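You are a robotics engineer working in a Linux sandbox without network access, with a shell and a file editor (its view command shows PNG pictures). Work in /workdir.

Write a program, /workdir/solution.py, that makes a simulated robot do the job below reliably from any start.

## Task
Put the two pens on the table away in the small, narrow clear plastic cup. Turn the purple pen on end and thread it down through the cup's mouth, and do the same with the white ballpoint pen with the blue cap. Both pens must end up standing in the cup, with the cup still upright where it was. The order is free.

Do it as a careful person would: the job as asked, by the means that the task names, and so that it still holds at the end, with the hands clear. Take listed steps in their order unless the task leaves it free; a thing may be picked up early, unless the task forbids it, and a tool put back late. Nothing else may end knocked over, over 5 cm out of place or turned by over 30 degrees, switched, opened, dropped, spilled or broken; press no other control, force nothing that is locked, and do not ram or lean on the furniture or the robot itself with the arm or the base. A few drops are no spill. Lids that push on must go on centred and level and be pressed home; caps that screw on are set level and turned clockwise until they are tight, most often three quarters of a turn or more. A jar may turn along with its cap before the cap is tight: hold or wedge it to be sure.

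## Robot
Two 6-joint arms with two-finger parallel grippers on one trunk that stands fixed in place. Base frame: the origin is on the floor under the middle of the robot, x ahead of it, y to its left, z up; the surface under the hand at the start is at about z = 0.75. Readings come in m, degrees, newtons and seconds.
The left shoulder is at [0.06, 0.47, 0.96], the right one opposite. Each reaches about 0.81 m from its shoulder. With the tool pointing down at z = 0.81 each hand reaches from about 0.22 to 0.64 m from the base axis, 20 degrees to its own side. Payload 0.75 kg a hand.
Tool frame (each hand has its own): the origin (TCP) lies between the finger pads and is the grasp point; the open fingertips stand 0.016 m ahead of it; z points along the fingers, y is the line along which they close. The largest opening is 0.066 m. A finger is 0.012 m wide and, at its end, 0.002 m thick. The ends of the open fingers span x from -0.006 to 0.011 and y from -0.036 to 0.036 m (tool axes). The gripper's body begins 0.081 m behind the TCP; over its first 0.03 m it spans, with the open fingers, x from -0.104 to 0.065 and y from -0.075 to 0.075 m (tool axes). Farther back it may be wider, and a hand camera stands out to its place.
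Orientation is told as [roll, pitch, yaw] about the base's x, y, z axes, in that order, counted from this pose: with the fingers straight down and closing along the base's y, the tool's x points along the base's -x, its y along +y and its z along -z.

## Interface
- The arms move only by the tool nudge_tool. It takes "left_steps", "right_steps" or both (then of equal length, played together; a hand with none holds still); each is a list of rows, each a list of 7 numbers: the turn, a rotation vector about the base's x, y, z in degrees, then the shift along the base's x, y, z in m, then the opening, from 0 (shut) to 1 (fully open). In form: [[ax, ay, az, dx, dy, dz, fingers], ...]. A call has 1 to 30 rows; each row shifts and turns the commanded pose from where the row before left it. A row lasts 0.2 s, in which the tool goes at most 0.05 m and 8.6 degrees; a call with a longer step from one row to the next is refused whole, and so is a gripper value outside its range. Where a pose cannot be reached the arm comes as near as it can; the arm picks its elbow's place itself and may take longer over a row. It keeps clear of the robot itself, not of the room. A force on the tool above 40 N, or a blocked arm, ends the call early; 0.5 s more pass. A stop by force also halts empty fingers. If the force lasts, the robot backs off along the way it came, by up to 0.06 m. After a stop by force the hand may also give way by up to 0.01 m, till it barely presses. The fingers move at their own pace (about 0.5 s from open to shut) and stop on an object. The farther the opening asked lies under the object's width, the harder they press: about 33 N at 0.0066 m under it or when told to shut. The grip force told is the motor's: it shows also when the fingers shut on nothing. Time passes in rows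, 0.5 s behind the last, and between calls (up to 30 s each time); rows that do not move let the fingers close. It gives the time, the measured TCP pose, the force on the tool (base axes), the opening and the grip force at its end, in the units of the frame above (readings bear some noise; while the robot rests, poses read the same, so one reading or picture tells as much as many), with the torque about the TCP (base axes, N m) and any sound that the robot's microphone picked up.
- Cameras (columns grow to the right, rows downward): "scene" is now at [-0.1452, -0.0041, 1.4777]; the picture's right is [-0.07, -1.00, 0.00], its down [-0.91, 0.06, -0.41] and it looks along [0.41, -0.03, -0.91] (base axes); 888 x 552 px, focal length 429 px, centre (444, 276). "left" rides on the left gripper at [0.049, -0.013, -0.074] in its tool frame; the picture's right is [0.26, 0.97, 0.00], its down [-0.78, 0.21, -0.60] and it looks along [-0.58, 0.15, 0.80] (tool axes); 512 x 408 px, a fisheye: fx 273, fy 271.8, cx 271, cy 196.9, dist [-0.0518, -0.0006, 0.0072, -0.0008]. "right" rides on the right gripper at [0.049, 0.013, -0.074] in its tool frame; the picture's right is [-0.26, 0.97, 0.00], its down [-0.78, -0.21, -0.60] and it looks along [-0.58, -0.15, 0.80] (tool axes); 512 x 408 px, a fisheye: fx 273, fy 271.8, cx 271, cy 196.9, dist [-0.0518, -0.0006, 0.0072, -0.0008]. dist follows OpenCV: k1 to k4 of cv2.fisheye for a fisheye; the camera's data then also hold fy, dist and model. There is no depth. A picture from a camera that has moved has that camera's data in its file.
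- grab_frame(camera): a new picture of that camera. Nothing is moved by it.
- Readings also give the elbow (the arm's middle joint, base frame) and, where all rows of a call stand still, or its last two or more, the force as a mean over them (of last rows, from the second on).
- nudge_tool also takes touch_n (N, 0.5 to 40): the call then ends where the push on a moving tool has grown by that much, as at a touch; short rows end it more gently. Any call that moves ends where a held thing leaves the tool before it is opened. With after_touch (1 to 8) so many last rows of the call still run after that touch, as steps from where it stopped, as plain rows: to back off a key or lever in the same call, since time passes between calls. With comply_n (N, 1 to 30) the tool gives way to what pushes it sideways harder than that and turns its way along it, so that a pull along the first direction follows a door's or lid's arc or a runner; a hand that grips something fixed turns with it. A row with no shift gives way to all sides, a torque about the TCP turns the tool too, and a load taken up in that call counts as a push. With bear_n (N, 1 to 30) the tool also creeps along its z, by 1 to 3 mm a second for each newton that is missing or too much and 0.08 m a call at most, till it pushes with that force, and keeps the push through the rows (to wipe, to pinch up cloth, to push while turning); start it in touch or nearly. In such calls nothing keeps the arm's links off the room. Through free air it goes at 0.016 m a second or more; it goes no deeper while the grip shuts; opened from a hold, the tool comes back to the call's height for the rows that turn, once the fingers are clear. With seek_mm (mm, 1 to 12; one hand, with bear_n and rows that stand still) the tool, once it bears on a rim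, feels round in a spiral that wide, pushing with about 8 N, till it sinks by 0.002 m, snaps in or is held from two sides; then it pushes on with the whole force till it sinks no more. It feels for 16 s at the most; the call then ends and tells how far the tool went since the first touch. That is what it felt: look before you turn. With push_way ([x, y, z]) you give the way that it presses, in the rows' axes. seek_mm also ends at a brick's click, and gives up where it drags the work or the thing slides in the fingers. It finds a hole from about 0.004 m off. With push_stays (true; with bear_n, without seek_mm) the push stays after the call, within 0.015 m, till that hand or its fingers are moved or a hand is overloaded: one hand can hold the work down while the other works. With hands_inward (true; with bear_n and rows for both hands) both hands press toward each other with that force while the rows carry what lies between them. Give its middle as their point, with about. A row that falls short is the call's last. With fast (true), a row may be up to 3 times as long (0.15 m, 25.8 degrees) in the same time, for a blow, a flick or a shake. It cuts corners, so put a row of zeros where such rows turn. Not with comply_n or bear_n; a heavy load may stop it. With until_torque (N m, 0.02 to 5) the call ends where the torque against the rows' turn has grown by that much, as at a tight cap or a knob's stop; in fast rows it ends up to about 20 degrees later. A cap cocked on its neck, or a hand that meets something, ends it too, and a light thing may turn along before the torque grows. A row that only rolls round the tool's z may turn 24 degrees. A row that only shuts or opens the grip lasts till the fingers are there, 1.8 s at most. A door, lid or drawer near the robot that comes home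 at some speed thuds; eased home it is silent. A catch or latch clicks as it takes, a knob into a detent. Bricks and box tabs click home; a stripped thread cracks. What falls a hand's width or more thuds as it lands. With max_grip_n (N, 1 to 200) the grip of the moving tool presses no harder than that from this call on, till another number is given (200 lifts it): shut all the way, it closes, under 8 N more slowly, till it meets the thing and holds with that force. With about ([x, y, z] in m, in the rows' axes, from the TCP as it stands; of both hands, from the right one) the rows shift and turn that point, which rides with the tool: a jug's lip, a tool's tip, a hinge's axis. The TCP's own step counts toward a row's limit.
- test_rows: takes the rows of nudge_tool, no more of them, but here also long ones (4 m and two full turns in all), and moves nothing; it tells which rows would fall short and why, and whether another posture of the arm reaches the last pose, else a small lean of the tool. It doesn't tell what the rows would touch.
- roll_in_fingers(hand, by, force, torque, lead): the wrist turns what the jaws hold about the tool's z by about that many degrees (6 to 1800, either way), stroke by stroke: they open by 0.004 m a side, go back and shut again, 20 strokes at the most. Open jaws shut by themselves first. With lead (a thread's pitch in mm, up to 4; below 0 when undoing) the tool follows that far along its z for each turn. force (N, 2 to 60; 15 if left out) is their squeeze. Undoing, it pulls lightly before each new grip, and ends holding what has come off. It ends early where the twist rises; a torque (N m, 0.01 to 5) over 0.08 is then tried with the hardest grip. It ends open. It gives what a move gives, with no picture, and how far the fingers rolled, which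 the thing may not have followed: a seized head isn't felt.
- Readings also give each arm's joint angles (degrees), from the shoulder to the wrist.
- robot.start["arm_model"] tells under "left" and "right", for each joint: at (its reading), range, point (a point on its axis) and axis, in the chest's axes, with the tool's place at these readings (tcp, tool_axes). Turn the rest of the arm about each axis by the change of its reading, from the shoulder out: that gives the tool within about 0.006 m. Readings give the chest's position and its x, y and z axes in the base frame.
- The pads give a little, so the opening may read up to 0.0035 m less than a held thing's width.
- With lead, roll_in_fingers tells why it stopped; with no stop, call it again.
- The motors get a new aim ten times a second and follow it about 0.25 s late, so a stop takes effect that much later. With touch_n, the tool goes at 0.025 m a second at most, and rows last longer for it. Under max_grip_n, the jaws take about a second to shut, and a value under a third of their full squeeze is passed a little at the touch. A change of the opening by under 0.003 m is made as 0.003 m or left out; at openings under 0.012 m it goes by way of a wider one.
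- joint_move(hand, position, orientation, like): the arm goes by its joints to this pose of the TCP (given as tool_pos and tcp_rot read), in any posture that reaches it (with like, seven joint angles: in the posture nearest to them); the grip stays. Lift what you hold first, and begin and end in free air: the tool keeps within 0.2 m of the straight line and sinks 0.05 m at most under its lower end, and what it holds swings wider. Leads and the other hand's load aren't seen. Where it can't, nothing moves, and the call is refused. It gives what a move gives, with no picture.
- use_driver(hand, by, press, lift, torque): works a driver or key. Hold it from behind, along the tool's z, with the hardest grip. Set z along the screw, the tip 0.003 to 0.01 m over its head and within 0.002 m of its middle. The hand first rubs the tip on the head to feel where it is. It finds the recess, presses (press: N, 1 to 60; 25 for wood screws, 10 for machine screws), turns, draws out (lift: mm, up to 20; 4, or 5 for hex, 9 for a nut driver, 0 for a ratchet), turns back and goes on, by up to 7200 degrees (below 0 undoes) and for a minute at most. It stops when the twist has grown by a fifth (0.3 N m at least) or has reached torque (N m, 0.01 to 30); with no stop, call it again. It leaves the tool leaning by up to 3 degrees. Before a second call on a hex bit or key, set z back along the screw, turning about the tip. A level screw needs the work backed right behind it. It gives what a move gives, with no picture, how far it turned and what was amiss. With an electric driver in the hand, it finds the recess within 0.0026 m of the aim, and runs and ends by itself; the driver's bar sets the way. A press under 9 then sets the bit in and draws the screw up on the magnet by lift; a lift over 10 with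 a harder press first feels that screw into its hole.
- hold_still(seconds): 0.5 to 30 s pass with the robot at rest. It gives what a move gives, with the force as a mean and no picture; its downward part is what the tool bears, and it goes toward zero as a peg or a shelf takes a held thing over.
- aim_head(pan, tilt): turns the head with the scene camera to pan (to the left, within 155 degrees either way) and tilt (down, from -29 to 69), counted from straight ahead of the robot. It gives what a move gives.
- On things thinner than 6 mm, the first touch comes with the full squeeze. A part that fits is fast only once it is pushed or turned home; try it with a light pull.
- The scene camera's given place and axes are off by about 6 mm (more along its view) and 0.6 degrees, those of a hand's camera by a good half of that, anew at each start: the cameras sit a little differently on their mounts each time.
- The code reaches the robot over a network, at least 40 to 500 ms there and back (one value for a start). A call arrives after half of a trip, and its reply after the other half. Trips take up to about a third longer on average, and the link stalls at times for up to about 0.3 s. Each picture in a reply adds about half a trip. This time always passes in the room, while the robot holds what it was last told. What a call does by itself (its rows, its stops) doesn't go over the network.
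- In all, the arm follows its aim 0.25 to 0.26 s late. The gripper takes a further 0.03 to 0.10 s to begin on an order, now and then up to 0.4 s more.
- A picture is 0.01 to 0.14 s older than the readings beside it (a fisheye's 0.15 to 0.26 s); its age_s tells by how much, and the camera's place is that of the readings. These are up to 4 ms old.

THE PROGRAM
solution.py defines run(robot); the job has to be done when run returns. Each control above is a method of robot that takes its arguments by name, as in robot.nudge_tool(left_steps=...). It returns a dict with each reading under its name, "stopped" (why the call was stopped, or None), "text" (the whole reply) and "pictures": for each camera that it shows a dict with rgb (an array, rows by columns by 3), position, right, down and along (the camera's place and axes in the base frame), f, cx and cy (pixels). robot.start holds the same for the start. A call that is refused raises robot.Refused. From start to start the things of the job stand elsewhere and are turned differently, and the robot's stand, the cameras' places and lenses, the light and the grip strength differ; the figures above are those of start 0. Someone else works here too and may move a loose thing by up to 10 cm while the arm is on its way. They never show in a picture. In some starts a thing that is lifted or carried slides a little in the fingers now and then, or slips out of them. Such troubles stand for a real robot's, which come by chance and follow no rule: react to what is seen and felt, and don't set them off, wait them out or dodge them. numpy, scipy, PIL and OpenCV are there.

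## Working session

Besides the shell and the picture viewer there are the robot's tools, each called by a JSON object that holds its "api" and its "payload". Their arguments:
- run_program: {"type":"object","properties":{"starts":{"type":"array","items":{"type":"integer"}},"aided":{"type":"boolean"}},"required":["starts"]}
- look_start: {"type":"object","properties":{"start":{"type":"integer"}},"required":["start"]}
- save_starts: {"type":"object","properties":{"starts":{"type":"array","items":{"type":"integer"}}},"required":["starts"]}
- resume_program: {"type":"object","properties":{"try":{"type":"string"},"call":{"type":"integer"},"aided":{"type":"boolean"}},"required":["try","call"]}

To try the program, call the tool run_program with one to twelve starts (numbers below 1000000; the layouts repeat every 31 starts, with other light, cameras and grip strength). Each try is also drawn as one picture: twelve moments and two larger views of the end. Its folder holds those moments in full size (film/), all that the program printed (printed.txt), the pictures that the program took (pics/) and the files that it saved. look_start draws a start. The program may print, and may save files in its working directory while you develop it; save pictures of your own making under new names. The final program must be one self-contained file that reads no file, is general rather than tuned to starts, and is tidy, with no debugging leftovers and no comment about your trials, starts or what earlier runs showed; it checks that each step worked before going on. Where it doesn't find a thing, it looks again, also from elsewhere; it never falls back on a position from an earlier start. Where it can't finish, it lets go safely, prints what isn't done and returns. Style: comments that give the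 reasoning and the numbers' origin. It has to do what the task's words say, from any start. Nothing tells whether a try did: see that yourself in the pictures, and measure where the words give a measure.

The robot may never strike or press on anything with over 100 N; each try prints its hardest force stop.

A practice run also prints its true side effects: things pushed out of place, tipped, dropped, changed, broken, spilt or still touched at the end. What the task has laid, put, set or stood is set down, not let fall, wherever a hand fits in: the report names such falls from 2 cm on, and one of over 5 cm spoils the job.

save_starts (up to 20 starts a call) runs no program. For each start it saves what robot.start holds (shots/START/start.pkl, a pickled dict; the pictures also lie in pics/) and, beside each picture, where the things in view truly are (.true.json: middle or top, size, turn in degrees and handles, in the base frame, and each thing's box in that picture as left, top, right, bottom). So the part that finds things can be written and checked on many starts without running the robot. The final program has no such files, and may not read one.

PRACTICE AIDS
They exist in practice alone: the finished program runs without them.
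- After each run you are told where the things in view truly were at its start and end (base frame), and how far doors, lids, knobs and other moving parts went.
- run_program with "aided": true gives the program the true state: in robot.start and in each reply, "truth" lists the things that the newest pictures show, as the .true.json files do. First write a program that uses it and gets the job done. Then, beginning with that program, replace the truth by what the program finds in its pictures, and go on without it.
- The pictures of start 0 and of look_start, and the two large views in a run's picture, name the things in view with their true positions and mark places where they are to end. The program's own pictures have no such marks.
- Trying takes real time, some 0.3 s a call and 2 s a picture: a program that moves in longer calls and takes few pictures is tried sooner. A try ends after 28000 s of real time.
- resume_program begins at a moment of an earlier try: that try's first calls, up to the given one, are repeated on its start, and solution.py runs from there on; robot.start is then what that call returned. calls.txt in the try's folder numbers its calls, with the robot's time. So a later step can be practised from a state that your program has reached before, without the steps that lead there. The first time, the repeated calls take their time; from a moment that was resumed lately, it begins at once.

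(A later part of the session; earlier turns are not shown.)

{"api": "run_program", "payload": {"starts": [155,156,158,159,160,162,165,166,169,170]}}

```text
start 155: the program ran to its end; ended at 226 s after 142 calls; force stops 0; side effects: none; picture: runs/022_start155/film.png
truly, at the start (base frame, m): gel pen middle [0.432, 0.001, 0.757], turned 5.0 degrees; water measure middle [0.347, 0.021, 0.788], turned 2.0 degrees; ballpoint pen middle [0.37, 0.139, 0.755], turned -110.0 degrees; PAID stamp middle [0.32, 0.3, 0.789], turned -90.0 degrees; ink pad middle [0.49, 0.29, 0.758], turned -90.0 degrees; water bill envelope middle [0.37, 0.43, 0.752], turned 96.0 degrees; calculator TOTAL key middle [0.593, 0.297, 0.768], slid to -0.0 (shut 0.0, open 0.002); calculator TIMES key middle [0.593, 0.329, 0.768], slid to -0.0 (shut 0.0, open 0.002); calculator 00 key middle [0.593, 0.361, 0.768], slid to -0.0 (shut 0.0, open 0.002); calculator PLUS key middle [0.62, 0.297, 0.768], slid to -0.0 (shut 0.0, open 0.002); stapler arm middle [0.63, 0.131, 0.791], turned to -0.0 degrees (shut 0.0, open 9.0)
truly, at the end (base frame, m): gel pen middle [0.348, 0.016, 0.826], turned -139.0 degrees; water measure middle [0.347, 0.021, 0.788], turned 2.0 degrees; ballpoint pen middle [0.346, 0.036, 0.827], turned 21.0 degrees; water bill envelope middle [0.37, 0.43, 0.752], turned 96.0 degrees; junk mail envelope middle [0.38, 0.57, 0.76], turned 94.0 degrees; junk mail envelope middle [0.38, 0.57, 0.756], turned 91.0 degrees; junk mail envelope middle [0.38, 0.57, 0.752], turned 88.0 degrees; PAID stamp middle [0.32, 0.3, 0.789], turned -90.0 degrees; ink pad middle [0.49, 0.29, 0.758], turned -90.0 degrees; orange middle [0.553, -0.325, 0.788]; junk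 mail envelope middle [0.38, 0.7, 0.76], turned 94.0 degrees; junk mail envelope middle [0.38, 0.7, 0.756], turned 91.0 degrees; junk mail envelope middle [0.38, 0.7, 0.752], turned 88.0 degrees; calculator 0 key middle [0.593, 0.393, 0.768], slid to -0.0 (shut 0.0, open 0.002); calculator 00 key middle [0.593, 0.361, 0.768], slid to -0.0 (shut 0.0, open 0.002); calculator TIMES key middle [0.593, 0.329, 0.768], slid to -0.0 (shut 0.0, open 0.002)
truly, parts that move: calculator TOTAL key slides from 0 (shut) to 2 (open) mm: -0 at the start, -0 to -0 on the way, -0 at the end; calculator TIMES key slides from 0 (shut) to 2 (open) mm: -0 at the start, -0 to -0 on the way, -0 at the end; calculator 00 key slides from 0 (shut) to 2 (open) mm: -0 at the start, -0 to -0 on the way, -0 at the end; calculator PLUS key slides from 0 (shut) to 2 (open) mm: -0 at the start, -0 to -0 on the way, -0 at the end; stapler arm turns from 0 (shut) to 9 (open) degrees: -0 at the start, -0 to -0 on the way, -0 at the end; calculator 0 key slides from 0 (shut) to 2 (open) mm: -0 at the start, -0 to -0 on the way, -0 at the end; calculator 1 key slides from 0 (shut) to 2 (open) mm: -0 at the start, -0 to -0 on the way, -0 at the end; calculator 3 key slides from 0 (shut) to 2 (open) mm: -0 at the start, -0 to -0 on the way, -0 at the end
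Starting this step anew: left arm: the pen has slipped out
The purple pen stands in the cup.
The white pen stands in the cup.

start 156: the program ran to its end; ended at 205 s after 116 calls; force stops 0; side effects: none; picture: runs/022_start156/film.png
truly, at the start (base frame, m): gel pen middle [0.331, -0.114, 0.757], turned 80.0 degrees; water measure middle [0.523, 0.035, 0.788], turned -129.0 degrees; ballpoint pen middle [0.454, 0.113, 0.755], turned -90.0 degrees; PAID stamp middle [0.32, 0.25, 0.789], turned -90.0 degrees; ink pad middle [0.49, 0.24, 0.758], turned -90.0 degrees; water bill envelope middle [0.37, 0.38, 0.752], turned 96.0 degrees; stapler arm middle [0.63, 0.081, 0.791], turned to -0.0 degrees (shut 0.0, open 9.0); calculator TOTAL key middle [0.593, 0.247, 0.768], slid to -0.0 (shut 0.0, open 0.002); calculator TIMES key middle [0.593, 0.279, 0.768], slid to -0.0 (shut 0.0, open 0.002); stapler middle [0.63, 0.08, 0.766], turned 90.0 degrees; calculator PLUS key middle [0.62, 0.247, 0.768], slid to -0.0 (shut 0.0, open 0.002); calculator 00 key middle [0.593, 0.311, 0.768], slid to -0.0 (shut 0.0, open 0.002); calculator 3 key middle [0.62, 0.279, 0.768], slid to -0.0 (shut 0.0, open 0.002); apple middle [0.6, -0.303, 0.788], turned 90.0 degrees; calculator MINUS key middle [0.647, 0.247, 0.768], slid to -0.0 (shut 0.0, open 0.002); calculator 0 key middle [0.593, 0.343, 0.768], slid to -0.0 (shut 0.0, open 0.002)
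truly, at the end (base frame, m): gel pen middle [0.522, 0.032, 0.826], turned -165.0 degrees; water measure middle [0.523, 0.035, 0.788], turned -129.0 degrees; ballpoint pen middle [0.523, 0.046, 0.826], turned 23.0 degrees; junk mail envelope middle [0.38, 0.52, 0.76], turned 94.0 degrees; junk mail envelope middle [0.38, 0.52, 0.756], turned 91.0 degrees; junk mail envelope middle [0.38, 0.52, 0.752], turned 88.0 degrees; water bill envelope middle [0.37, 0.38, 0.752], turned 96.0 degrees; junk mail envelope middle [0.38, 0.65, 0.76], turned 94.0 degrees; junk mail envelope middle [0.38, 0.65, 0.756], turned 91.0 degrees; junk mail envelope middle [0.38, 0.65, 0.752], turned 88.0 degrees; PAID stamp middle [0.32, 0.25, 0.789], turned -90.0 degrees; orange middle [0.553, -0.375, 0.788]; ink pad middle [0.49, 0.24, 0.758], turned -90.0 degrees; calculator 0 key middle [0.593, 0.343, 0.768], slid to -0.0 (shut 0.0, open 0.002); fruit bowl middle [0.6, -0.35, 0.786], turned 90.0 degrees; apple middle [0.6, -0.303, 0.788], turned 90.0 degrees
truly, parts that move: stapler arm turns from 0 (shut) to 9 (open) degrees: -0 at the start, -0 to -0 on the way, -0 at the end; calculator TOTAL key slides from 0 (shut) to 2 (open) mm: -0 at the start, -0 to -0 on the way, -0 at the end; calculator TIMES key slides from 0 (shut) to 2 (open) mm: -0 at the start, -0 to -0 on the way, -0 at the end; calculator PLUS key slides from 0 (shut) to 2 (open) mm: -0 at the start, -0 to -0 on the way, -0 at the end; calculator 00 key slides from 0 (shut) to 2 (open) mm: -0 at the start, -0 to -0 on the way, -0 at the end; calculator 3 key slides from 0 (shut) to 2 (open) mm: -0 at the start, -0 to -0 on the way, -0 at the end; calculator MINUS key slides from 0 (shut) to 2 (open) mm: -0 at the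 start, -0 to -0 on the way, -0 at the end; calculator 0 key slides from 0 (shut) to 2 (open) mm: -0 at the start, -0 to -0 on the way, -0 at the end
The purple pen stands in the cup.
The white pen stands in the cup.

start 158: the program ran to its end; ended at 187 s after 121 calls; force stops 0; side effects: none; picture: runs/022_start158/film.png
truly, at the start (base frame, m): gel pen middle [0.397, -0.237, 0.757], turned 134.0 degrees; water measure middle [0.503, -0.042, 0.788], turned 169.0 degrees; ballpoint pen middle [0.452, 0.141, 0.755], turned 118.0 degrees; PAID stamp middle [0.37, 0.3, 0.789], turned -90.0 degrees; ink pad middle [0.54, 0.29, 0.758], turned -90.0 degrees; stapler arm middle [0.68, 0.131, 0.791], turned to -0.0 degrees (shut 0.0, open 9.0); water bill envelope middle [0.42, 0.43, 0.752], turned 96.0 degrees; stapler middle [0.68, 0.13, 0.766], turned 90.0 degrees; calculator TOTAL key middle [0.643, 0.297, 0.768], slid to -0.0 (shut 0.0, open 0.002); orange middle [0.603, -0.325, 0.788]
truly, at the end (base frame, m): gel pen middle [0.502, -0.046, 0.826], turned 164.0 degrees; water measure middle [0.503, -0.042, 0.788], turned 169.0 degrees; ballpoint pen middle [0.507, -0.034, 0.826], turned -163.0 degrees; water bill envelope middle [0.42, 0.43, 0.752], turned 96.0 degrees; junk mail envelope middle [0.43, 0.57, 0.76], turned 94.0 degrees; junk mail envelope middle [0.43, 0.57, 0.756], turned 91.0 degrees; PAID stamp middle [0.37, 0.3, 0.789], turned -90.0 degrees; junk mail envelope middle [0.43, 0.57, 0.752], turned 88.0 degrees; junk mail envelope middle [0.43, 0.7, 0.76], turned 94.0 degrees; junk mail envelope middle [0.43, 0.7, 0.756], turned 91.0 degrees; junk mail envelope middle [0.43, 0.7, 0.752], turned 88.0 degrees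; ink pad middle [0.54, 0.29, 0.758], turned -90.0 degrees; orange middle [0.603, -0.325, 0.788]; calculator 0 key middle [0.643, 0.393, 0.768], slid to -0.0 (shut 0.0, open 0.002); calculator 00 key middle [0.643, 0.361, 0.768], slid to -0.0 (shut 0.0, open 0.002); calculator TIMES key middle [0.643, 0.329, 0.768], slid to -0.0 (shut 0.0, open 0.002)
truly, parts that move: stapler arm turns from 0 (shut) to 9 (open) degrees: -0 at the start, -0 to -0 on the way, -0 at the end; calculator TOTAL key slides from 0 (shut) to 2 (open) mm: -0 at the start, -0 to -0 on the way, -0 at the end; calculator 0 key slides from 0 (shut) to 2 (open) mm: -0 at the start, -0 to -0 on the way, -0 at the end; calculator 00 key slides from 0 (shut) to 2 (open) mm: -0 at the start, -0 to -0 on the way, -0 at the end; calculator TIMES key slides from 0 (shut) to 2 (open) mm: -0 at the start, -0 to -0 on the way, -0 at the end; calculator 1 key slides from 0 (shut) to 2 (open) mm: -0 at the start, -0 to -0 on the way, -0 at the end; calculator PLUS key slides from 0 (shut) to 2 (open) mm: -0 at the start, -0 to -0 on the way, -0 at the end; calculator 3 key slides from 0 (shut) to 2 (open) mm: -0 at the start, -0 to -0 on the way, -0 at the end
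The purple pen stands in the cup.
The white pen stands in the cup.

start 159: the program ran to its end; ended at 230 s after 145 calls; force stops 0; side effects: none; picture: runs/022_start159/film.png
truly, at the start (base frame, m): gel pen middle [0.355, -0.13, 0.757], turned 59.0 degrees; water measure middle [0.488, -0.009, 0.788], turned -175.0 degrees; ballpoint pen middle [0.562, 0.193, 0.755], turned 170.0 degrees; PAID stamp middle [0.37, 0.35, 0.789], turned -90.0 degrees; ink pad middle [0.54, 0.34, 0.758], turned -90.0 degrees; stapler arm middle [0.68, 0.181, 0.791], turned to -0.0 degrees (shut 0.0, open 9.0); water bill envelope middle [0.42, 0.48, 0.752], turned 96.0 degrees; calculator TOTAL key middle [0.643, 0.347, 0.768], slid to -0.0 (shut 0.0, open 0.002); stapler middle [0.68, 0.18, 0.766], turned 90.0 degrees; calculator TIMES key middle [0.643, 0.379, 0.768], slid to -0.0 (shut 0.0, open 0.002); orange middle [0.603, -0.275, 0.788]; calculator PLUS key middle [0.67, 0.347, 0.768], slid to -0.0 (shut 0.0, open 0.002); calculator 00 key middle [0.643, 0.411, 0.768], slid to -0.0 (shut 0.0, open 0.002); calculator 3 key middle [0.67, 0.379, 0.768], slid to -0.0 (shut 0.0, open 0.002); apple middle [0.65, -0.203, 0.788], turned 90.0 degrees; calculator MINUS key middle [0.697, 0.347, 0.768], slid to -0.0 (shut 0.0, open 0.002)
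truly, at the end (base frame, m): gel pen middle [0.488, -0.013, 0.826], turned 25.0 degrees; water measure middle [0.488, -0.009, 0.788], turned -175.0 degrees; ballpoint pen middle [0.481, 0.005, 0.827], turned 35.0 degrees; PAID stamp middle [0.37, 0.35, 0.789], turned -90.0 degrees; water bill envelope middle [0.42, 0.48, 0.752], turned 96.0 degrees; junk mail envelope middle [0.43, 0.62, 0.76], turned 94.0 degrees; junk mail envelope middle [0.43, 0.62, 0.756], turned 91.0 degrees; junk mail envelope middle [0.43, 0.62, 0.752], turned 88.0 degrees; ink pad middle [0.54, 0.34, 0.758], turned -90.0 degrees; junk mail envelope middle [0.43, 0.75, 0.76], turned 94.0 degrees; junk mail envelope middle [0.43, 0.75, 0.756], turned 91.0 degrees; junk mail envelope middle [0.43, 0.75, 0.752], turned 88.0 degrees; calculator 0 key middle [0.643, 0.443, 0.768], slid to -0.0 (shut 0.0, open 0.002); calculator 00 key middle [0.643, 0.411, 0.768], slid to -0.0 (shut 0.0, open 0.002); orange middle [0.603, -0.275, 0.788]; calculator TIMES key middle [0.643, 0.379, 0.768], slid to -0.0 (shut 0.0, open 0.002)
truly, parts that move: stapler arm turns from 0 (shut) to 9 (open) degrees: -0 at the start, -0 to -0 on the way, -0 at the end; calculator TOTAL key slides from 0 (shut) to 2 (open) mm: -0 at the start, -0 to -0 on the way, -0 at the end; calculator TIMES key slides from 0 (shut) to 2 (open) mm: -0 at the start, -0 to -0 on the way, -0 at the end; calculator PLUS key slides from 0 (shut) to 2 (open) mm: -0 at the start, -0 to -0 on the way, -0 at the end; calculator 00 key slides from 0 (shut) to 2 (open) mm: -0 at the start, -0 to -0 on the way, -0 at the end; calculator 3 key slides from 0 (shut) to 2 (open) mm: -0 at the start, -0 to -0 on the way, -0 at the end; calculator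 MINUS key slides from 0 (shut) to 2 (open) mm: -0 at the start, -0 to -0 on the way, -0 at the end; calculator 0 key slides from 0 (shut) to 2 (open) mm: -0 at the start, -0 to -0 on the way, -0 at the end
Starting this step anew: right arm: the pen has slipped out
The purple pen stands in the cup.
The white pen stands in the cup.

start 160: the program ran to its end; ended at 217 s after 116 calls; force stops 0; side effects: none; picture: runs/022_start160/film.png
truly, at the start (base frame, m): gel pen middle [0.475, -0.003, 0.757], turned 153.0 degrees; water measure middle [0.569, 0.004, 0.788], turned -7.0 degrees; ballpoint pen middle [0.404, 0.211, 0.755], turned -98.0 degrees; PAID stamp middle [0.32, 0.35, 0.789], turned -90.0 degrees; ink pad middle [0.49, 0.34, 0.758], turned -90.0 degrees; stapler arm middle [0.63, 0.181, 0.791], turned to -0.0 degrees (shut 0.0, open 9.0); stapler middle [0.63, 0.18, 0.766], turned 90.0 degrees; calculator TOTAL key middle [0.593, 0.347, 0.768], slid to -0.0 (shut 0.0, open 0.002); calculator TIMES key middle [0.593, 0.379, 0.768], slid to -0.0 (shut 0.0, open 0.002); calculator PLUS key middle [0.62, 0.347, 0.768], slid to -0.0 (shut 0.0, open 0.002); water bill envelope middle [0.37, 0.48, 0.752], turned 96.0 degrees; calculator 3 key middle [0.62, 0.379, 0.768], slid to -0.0 (shut 0.0, open 0.002); calculator 00 key middle [0.593, 0.411, 0.768], slid to -0.0 (shut 0.0, open 0.002); calculator MINUS key middle [0.647, 0.347, 0.768], slid to -0.0 (shut 0.0, open 0.002); calculator 2 key middle [0.62, 0.411, 0.768], slid to -0.0 (shut 0.0, open 0.002); calculator 6 key middle [0.647, 0.379, 0.768], slid to -0.0 (shut 0.0, open 0.002)
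truly, at the end (base frame, m): gel pen middle [0.567, -0.001, 0.826], turned -24.0 degrees; water measure middle [0.569, 0.004, 0.788], turned -7.0 degrees; ballpoint pen middle [0.574, 0.013, 0.826], turned 22.0 degrees; PAID stamp middle [0.32, 0.35, 0.789], turned -90.0 degrees; water bill envelope middle [0.37, 0.48, 0.752], turned 96.0 degrees; junk mail envelope middle [0.38, 0.62, 0.76], turned 94.0 degrees; junk mail envelope middle [0.38, 0.62, 0.756], turned 91.0 degrees; junk mail envelope middle [0.38, 0.62, 0.752], turned 88.0 degrees; ink pad middle [0.49, 0.34, 0.758], turned -90.0 degrees; calculator 0 key middle [0.593, 0.443, 0.768], slid to -0.0 (shut 0.0, open 0.002); calculator 00 key middle [0.593, 0.411, 0.768], slid to -0.0 (shut 0.0, open 0.002); calculator TIMES key middle [0.593, 0.379, 0.768], slid to -0.0 (shut 0.0, open 0.002); orange middle [0.553, -0.275, 0.788]; calculator TOTAL key middle [0.593, 0.347, 0.768], slid to -0.0 (shut 0.0, open 0.002); calculator 1 key middle [0.62, 0.443, 0.768], slid to -0.0 (shut 0.0, open 0.002); calculator 2 key middle [0.62, 0.411, 0.768], slid to -0.0 (shut 0.0, open 0.002)
truly, parts that move: stapler arm turns from 0 (shut) to 9 (open) degrees: -0 at the start, -0 to -0 on the way, -0 at the end; calculator TOTAL key slides from 0 (shut) to 2 (open) mm: -0 at the start, -0 to -0 on the way, -0 at the end; calculator TIMES key slides from 0 (shut) to 2 (open) mm: -0 at the start, -0 to -0 on the way, -0 at the end; calculator PLUS key slides from 0 (shut) to 2 (open) mm: -0 at the start, -0 to -0 on the way, -0 at the end; calculator 3 key slides from 0 (shut) to 2 (open) mm: -0 at the start, -0 to -0 on the way, -0 at the end; calculator 00 key slides from 0 (shut) to 2 (open) mm: -0 at the start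, -0 to -0 on the way, -0 at the end; calculator MINUS key slides from 0 (shut) to 2 (open) mm: -0 at the start, -0 to -0 on the way, -0 at the end; calculator 2 key slides from 0 (shut) to 2 (open) mm: -0 at the start, -0 to -0 on the way, -0 at the end
The purple pen stands in the cup.
The white pen stands in the cup.

start 162: the program ran to its end; ended at 183 s after 112 calls; force stops 0; side effects: none; picture: runs/022_start162/film.png
truly, at the start (base frame, m): gel pen middle [0.372, 0.01, 0.757], turned -178.0 degrees; water measure middle [0.536, -0.024, 0.788], turned -18.0 degrees; ballpoint pen middle [0.375, 0.183, 0.755], turned -160.0 degrees; PAID stamp middle [0.32, 0.3, 0.789], turned -90.0 degrees; ink pad middle [0.49, 0.29, 0.758], turned -90.0 degrees; water bill envelope middle [0.37, 0.43, 0.752], turned 96.0 degrees; calculator TOTAL key middle [0.593, 0.297, 0.768], slid to -0.0 (shut 0.0, open 0.002); calculator TIMES key middle [0.593, 0.329, 0.768], slid to -0.0 (shut 0.0, open 0.002); stapler arm middle [0.63, 0.131, 0.791], turned to -0.0 degrees (shut 0.0, open 9.0); apple middle [0.6, -0.253, 0.788], turned 90.0 degrees; orange middle [0.553, -0.325, 0.788]; calculator PLUS key middle [0.62, 0.297, 0.768], slid to -0.0 (shut 0.0, open 0.002); calculator 00 key middle [0.593, 0.361, 0.768], slid to -0.0 (shut 0.0, open 0.002); calculator 3 key middle [0.62, 0.329, 0.768], slid to -0.0 (shut 0.0, open 0.002); stapler middle [0.63, 0.13, 0.766], turned 90.0 degrees; calculator 0 key middle [0.593, 0.393, 0.768], slid to -0.0 (shut 0.0, open 0.002)
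truly, at the end (base frame, m): gel pen middle [0.531, -0.025, 0.826], turned -23.0 degrees; water measure middle [0.536, -0.024, 0.788], turned -18.0 degrees; ballpoint pen middle [0.54, -0.016, 0.826], turned 19.0 degrees; water bill envelope middle [0.37, 0.43, 0.752], turned 96.0 degrees; junk mail envelope middle [0.38, 0.57, 0.76], turned 94.0 degrees; junk mail envelope middle [0.38, 0.57, 0.756], turned 91.0 degrees; junk mail envelope middle [0.38, 0.57, 0.752], turned 88.0 degrees; PAID stamp middle [0.32, 0.3, 0.789], turned -90.0 degrees; ink pad middle [0.49, 0.29, 0.758], turned -90.0 degrees; junk mail envelope middle [0.38, 0.7, 0.76], turned 94.0 degrees; orange middle [0.553, -0.325, 0.788]; junk mail envelope middle [0.38, 0.7, 0.756], turned 91.0 degrees; junk mail envelope middle [0.38, 0.7, 0.752], turned 88.0 degrees; calculator 0 key middle [0.593, 0.393, 0.768], slid to -0.0 (shut 0.0, open 0.002); calculator 00 key middle [0.593, 0.361, 0.768], slid to -0.0 (shut 0.0, open 0.002); calculator TIMES key middle [0.593, 0.329, 0.768], slid to -0.0 (shut 0.0, open 0.002)
truly, parts that move: calculator TOTAL key slides from 0 (shut) to 2 (open) mm: -0 at the start, -0 to -0 on the way, -0 at the end; calculator TIMES key slides from 0 (shut) to 2 (open) mm: -0 at the start, -0 to -0 on the way, -0 at the end; stapler arm turns from 0 (shut) to 9 (open) degrees: -0 at the start, -0 to -0 on the way, -0 at the end; calculator PLUS key slides from 0 (shut) to 2 (open) mm: -0 at the start, -0 to -0 on the way, -0 at the end; calculator 00 key slides from 0 (shut) to 2 (open) mm: -0 at the start, -0 to -0 on the way, -0 at the end; calculator 3 key slides from 0 (shut) to 2 (open) mm: -0 at the start, -0 to -0 on the way, -0 at the end; calculator 0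 key slides from 0 (shut) to 2 (open) mm: -0 at the start, -0 to -0 on the way, -0 at the end; calculator 1 key slides from 0 (shut) to 2 (open) mm: -0 at the start, -0 to -0 on the way, -0 at the end
The purple pen stands in the cup.
The white pen stands in the cup.

start 165: the program ran to its end; ended at 275 s after 135 calls; force stops 0; side effects: none; picture: runs/022_start165/film.png
truly, at the start (base frame, m): gel pen middle [0.495, -0.08, 0.757], turned 70.0 degrees; water measure middle [0.487, 0.016, 0.788], turned 146.0 degrees; ballpoint pen middle [0.473, 0.133, 0.755], turned -108.0 degrees; PAID stamp middle [0.37, 0.3, 0.789], turned -90.0 degrees; ink pad middle [0.54, 0.29, 0.758], turned -90.0 degrees; orange middle [0.603, -0.325, 0.788]; apple middle [0.65, -0.253, 0.788], turned 90.0 degrees; water bill envelope middle [0.42, 0.43, 0.752], turned 96.0 degrees
truly, at the end (base frame, m): gel pen middle [0.483, 0.016, 0.826], turned -16.0 degrees; water measure middle [0.487, 0.016, 0.788], turned 146.0 degrees; ballpoint pen middle [0.492, 0.031, 0.827], turned 19.0 degrees; water bill envelope middle [0.42, 0.43, 0.752], turned 96.0 degrees; junk mail envelope middle [0.43, 0.57, 0.76], turned 94.0 degrees; junk mail envelope middle [0.43, 0.57, 0.756], turned 91.0 degrees; PAID stamp middle [0.37, 0.3, 0.789], turned -90.0 degrees; junk mail envelope middle [0.43, 0.57, 0.752], turned 88.0 degrees; junk mail envelope middle [0.43, 0.7, 0.76], turned 94.0 degrees; junk mail envelope middle [0.43, 0.7, 0.756], turned 91.0 degrees; junk mail envelope middle [0.43, 0.7, 0.752], turned 88.0 degrees; ink pad middle [0.54, 0.29, 0.758], turned -90.0 degrees; orange middle [0.603, -0.325, 0.788]; calculator 0 key middle [0.643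, 0.393, 0.768], slid to -0.0 (shut 0.0, open 0.002); calculator 00 key middle [0.643, 0.361, 0.768], slid to -0.0 (shut 0.0, open 0.002); calculator TIMES key middle [0.643, 0.329, 0.768], slid to -0.0 (shut 0.0, open 0.002)
truly, parts that move: calculator 0 key slides from 0 (shut) to 2 (open) mm: -0 at the start, -0 to -0 on the way, -0 at the end; calculator 00 key slides from 0 (shut) to 2 (open) mm: -0 at the start, -0 to -0 on the way, -0 at the end; calculator TIMES key slides from 0 (shut) to 2 (open) mm: -0 at the start, -0 to -0 on the way, -0 at the end; calculator 1 key slides from 0 (shut) to 2 (open) mm: -0 at the start, -0 to -0 on the way, -0 at the end; stapler arm turns from 0 (shut) to 9 (open) degrees: -0 at the start, -0 to -0 on the way, -0 at the end; calculator TOTAL key slides from 0 (shut) to 2 (open) mm: -0 at the start, -0 to -0 on the way, -0 at the end; calculator PLUS key slides from 0 (shut) to 2 (open) mm: -0 at the start, -0 to -0 on the way, -0 at the end; calculator 3 key slides from 0 (shut) to 2 (open) mm: -0 at the start, -0 to -0 on the way, -0 at the end
Starting this step anew: the white pen is not to be seen in the hand
The purple pen stands in the cup.
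The white pen stands in the cup.

start 166: the program ran to its end; ended at 191 s after 116 calls; force stops 0; side effects: none; picture: runs/022_start166/film.png
truly, at the start (base frame, m): gel pen middle [0.376, -0.292, 0.757], turned -72.0 degrees; water measure middle [0.556, -0.024, 0.788], turned -150.0 degrees; ballpoint pen middle [0.461, 0.071, 0.755], turned 94.0 degrees; PAID stamp middle [0.32, 0.25, 0.789], turned -90.0 degrees; ink pad middle [0.49, 0.24, 0.758], turned -90.0 degrees; orange middle [0.553, -0.375, 0.788]; apple middle [0.6, -0.303, 0.788], turned 90.0 degrees; stapler arm middle [0.63, 0.082, 0.791], turned to -0.0 degrees (shut 0.0, open 9.0); water bill envelope middle [0.37, 0.38, 0.752], turned 96.0 degrees
truly, at the end (base frame, m): gel pen middle [0.554, -0.024, 0.826], turned -53.0 degrees; water measure middle [0.557, -0.023, 0.788], turned -150.0 degrees; ballpoint pen middle [0.564, -0.014, 0.826], turned 164.0 degrees; junk mail envelope middle [0.38, 0.52, 0.76], turned 94.0 degrees; junk mail envelope middle [0.38, 0.52, 0.756], turned 91.0 degrees; junk mail envelope middle [0.38, 0.52, 0.752], turned 88.0 degrees; water bill envelope middle [0.37, 0.38, 0.752], turned 96.0 degrees; junk mail envelope middle [0.38, 0.65, 0.76], turned 94.0 degrees; PAID stamp middle [0.32, 0.25, 0.789], turned -90.0 degrees; junk mail envelope middle [0.38, 0.65, 0.756], turned 91.0 degrees; junk mail envelope middle [0.38, 0.65, 0.752], turned 88.0 degrees; orange middle [0.553, -0.375, 0.788]; ink pad middle [0.49, 0.24, 0.758], turned -90.0 degrees; fruit bowl middle [0.6, -0.35, 0.786], turned 90.0 degrees; calculator 0 key middle [0.593, 0.343, 0.768], slid to -0.0 (shut 0.0, open 0.002); apple middle [0.6, -0.303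, 0.788], turned 90.0 degrees
truly, parts that move: stapler arm turns from 0 (shut) to 9 (open) degrees: -0 at the start, -0 to -0 on the way, -0 at the end; calculator 0 key slides from 0 (shut) to 2 (open) mm: -0 at the start, -0 to -0 on the way, -0 at the end; calculator 00 key slides from 0 (shut) to 2 (open) mm: -0 at the start, -0 to -0 on the way, -0 at the end; calculator 1 key slides from 0 (shut) to 2 (open) mm: -0 at the start, -0 to -0 on the way, -0 at the end; calculator TOTAL key slides from 0 (shut) to 2 (open) mm: -0 at the start, -0 to -0 on the way, -0 at the end; calculator PLUS key slides from 0 (shut) to 2 (open) mm: -0 at the start, -0 to -0 on the way, -0 at the end; calculator TIMES key slides from 0 (shut) to 2 (open) mm: -0 at the start, -0 to -0 on the way, -0 at the end; calculator 3 key slides from 0 (shut) to 2 (open) mm: -0 at the start, -0 to -0 on the way, -0 at the end
The purple pen stands in the cup.
The white pen stands in the cup.

start 169: the program ran to its end; ended at 281 s after 166 calls; force stops 0; side effects: none; picture: runs/022_start169/film.png
truly, at the start (base frame, m): gel pen middle [0.318, -0.077, 0.757], turned 26.0 degrees; water measure middle [0.447, -0.078, 0.788], turned 34.0 degrees; ballpoint pen middle [0.331, 0.15, 0.755], turned 79.0 degrees; PAID stamp middle [0.32, 0.25, 0.789], turned -90.0 degrees; ink pad middle [0.49, 0.24, 0.758], turned -90.0 degrees; stapler arm middle [0.63, 0.082, 0.791], turned to -0.0 degrees (shut 0.0, open 9.0); water bill envelope middle [0.37, 0.38, 0.752], turned 96.0 degrees; calculator TOTAL key middle [0.593, 0.247, 0.768], slid to -0.0 (shut 0.0, open 0.002); apple middle [0.6, -0.303, 0.788], turned 90.0 degrees; stapler middle [0.63, 0.08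, 0.766], turned 90.0 degrees; calculator TIMES key middle [0.593, 0.279, 0.768], slid to -0.0 (shut 0.0, open 0.002); orange middle [0.553, -0.375, 0.788]; calculator PLUS key middle [0.62, 0.247, 0.768], slid to -0.0 (shut 0.0, open 0.002); calculator 00 key middle [0.593, 0.311, 0.768], slid to -0.0 (shut 0.0, open 0.002); calculator 3 key middle [0.62, 0.279, 0.768], slid to -0.0 (shut 0.0, open 0.002); fruit bowl middle [0.6, -0.35, 0.786], turned 90.0 degrees
truly, at the end (base frame, m): gel pen middle [0.447, -0.083, 0.826], turned -30.0 degrees; water measure middle [0.447, -0.078, 0.788], turned 34.0 degrees; ballpoint pen middle [0.454, -0.064, 0.827], turned -81.0 degrees; junk mail envelope middle [0.38, 0.52, 0.76], turned 94.0 degrees; junk mail envelope middle [0.38, 0.52, 0.756], turned 91.0 degrees; junk mail envelope middle [0.38, 0.52, 0.752], turned 88.0 degrees; water bill envelope middle [0.37, 0.38, 0.752], turned 96.0 degrees; junk mail envelope middle [0.38, 0.65, 0.76], turned 94.0 degrees; junk mail envelope middle [0.38, 0.65, 0.756], turned 91.0 degrees; PAID stamp middle [0.32, 0.25, 0.789], turned -90.0 degrees; junk mail envelope middle [0.38, 0.65, 0.752], turned 88.0 degrees; orange middle [0.553, -0.375, 0.788]; ink pad middle [0.49, 0.24, 0.758], turned -90.0 degrees; calculator 0 key middle [0.593, 0.343, 0.768], slid to -0.0 (shut 0.0, open 0.002); fruit bowl middle [0.6, -0.35, 0.786], turned 90.0 degrees; apple middle [0.6, -0.303, 0.788], turned 90.0 degrees
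truly, parts that move: stapler arm turns from 0 (shut) to 9 (open) degrees: -0 at the start, -0 to -0 on the way, -0 at the end; calculator TOTAL key slides from 0 (shut) to 2 (open) mm: -0 at the start, -0 to -0 on the way, -0 at the end; calculator TIMES key slides from 0 (shut) to 2 (open) mm: -0 at the start, -0 to -0 on the way, -0 at the end; calculator PLUS key slides from 0 (shut) to 2 (open) mm: -0 at the start, -0 to -0 on the way, -0 at the end; calculator 00 key slides from 0 (shut) to 2 (open) mm: -0 at the start, -0 to -0 on the way, -0 at the end; calculator 3 key slides from 0 (shut) to 2 (open) mm: -0 at the start, -0 to -0 on the way, -0 at the end; calculator 0 key slides from 0 (shut) to 2 (open) mm: -0 at the start, -0 to -0 on the way, -0 at the end; calculator MINUS key slides from 0 (shut) to 2 (open) mm: -0 at the start, -0 to -0 on the way, -0 at the end
Starting this step anew: left arm: the pen has slipped out
Starting this step anew: right arm: the pen has slipped out
The purple pen stands in the cup.
The white pen stands in the cup.

start 170: the program ran to its end; ended at 192 s after 123 calls; force stops 0; side effects: none; picture: runs/022_start170/film.png
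truly, at the start (base frame, m): gel pen middle [0.415, -0.146, 0.757], turned -140.0 degrees; water measure middle [0.569, -0.033, 0.788], turned 57.0 degrees; ballpoint pen middle [0.399, 0.09, 0.755], turned 84.0 degrees; PAID stamp middle [0.37, 0.3, 0.789], turned -90.0 degrees; orange middle [0.603, -0.325, 0.788]; ink pad middle [0.54, 0.29, 0.758], turned -90.0 degrees; apple middle [0.65, -0.253, 0.788], turned 90.0 degrees; fruit bowl middle [0.65, -0.3, 0.786], turned 90.0 degrees; water bill envelope middle [0.42, 0.43, 0.752], turned 96.0 degrees; apple middle [0.691, -0.324, 0.788], turned -170.0 degrees; stapler arm middle [0.68, 0.131, 0.791], turned to -0.0 degrees (shut 0.0, open 9.0); calculator TOTAL key middle [0.643, 0.297, 0.768], slid to -0.0 (shut 0.0, open 0.002); stapler middle [0.68, 0.13, 0.766], turned 90.0 degrees; calculator TIMES key middle [0.643, 0.329, 0.768], slid to -0.0 (shut 0.0, open 0.002)
truly, at the end (base frame, m): gel pen middle [0.565, -0.035, 0.826], turned 171.0 degrees; water measure middle [0.569, -0.033, 0.788], turned 57.0 degrees; ballpoint pen middle [0.574, -0.024, 0.826], turned 61.0 degrees; water bill envelope middle [0.42, 0.43, 0.752], turned 96.0 degrees; junk mail envelope middle [0.43, 0.57, 0.76], turned 94.0 degrees; PAID stamp middle [0.37, 0.3, 0.789], turned -90.0 degrees; junk mail envelope middle [0.43, 0.57, 0.756], turned 91.0 degrees; junk mail envelope middle [0.43, 0.57, 0.752], turned 88.0 degrees; junk mail envelope middle [0.43, 0.7, 0.76], turned 94.0 degrees; junk mail envelope middle [0.43, 0.7, 0.756], turned 91.0 degrees; junk mail envelope middle [0.43, 0.7, 0.752], turned 88.0 degrees; ink pad middle [0.54, 0.29, 0.758], turned -90.0 degrees; orange middle [0.603, -0.325, 0.788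]; calculator 0 key middle [0.643, 0.393, 0.768], slid to -0.0 (shut 0.0, open 0.002); calculator 00 key middle [0.643, 0.361, 0.768], slid to -0.0 (shut 0.0, open 0.002); calculator TIMES key middle [0.643, 0.329, 0.768], slid to -0.0 (shut 0.0, open 0.002)
truly, parts that move: stapler arm turns from 0 (shut) to 9 (open) degrees: -0 at the start, -0 to -0 on the way, -0 at the end; calculator TOTAL key slides from 0 (shut) to 2 (open) mm: -0 at the start, -0 to -0 on the way, -0 at the end; calculator TIMES key slides from 0 (shut) to 2 (open) mm: -0 at the start, -0 to -0 on the way, -0 at the end; calculator 0 key slides from 0 (shut) to 2 (open) mm: -0 at the start, -0 to -0 on the way, -0 at the end; calculator 00 key slides from 0 (shut) to 2 (open) mm: -0 at the start, -0 to -0 on the way, -0 at the end; calculator PLUS key slides from 0 (shut) to 2 (open) mm: -0 at the start, -0 to -0 on the way, -0 at the end; calculator MINUS key slides from 0 (shut) to 2 (open) mm: -0 at the start, -0 to -0 on the way, -0 at the end; calculator 3 key slides from 0 (shut) to 2 (open) mm: -0 at the start, -0 to -0 on the way, -0 at the end
The purple pen stands in the cup.
The white pen stands in the cup.
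```

```bash
cd /workdir; md5sum solution.py
```

```text
966e36efdfa54d003d4d8c64dd6fb5eb  solution.py
```

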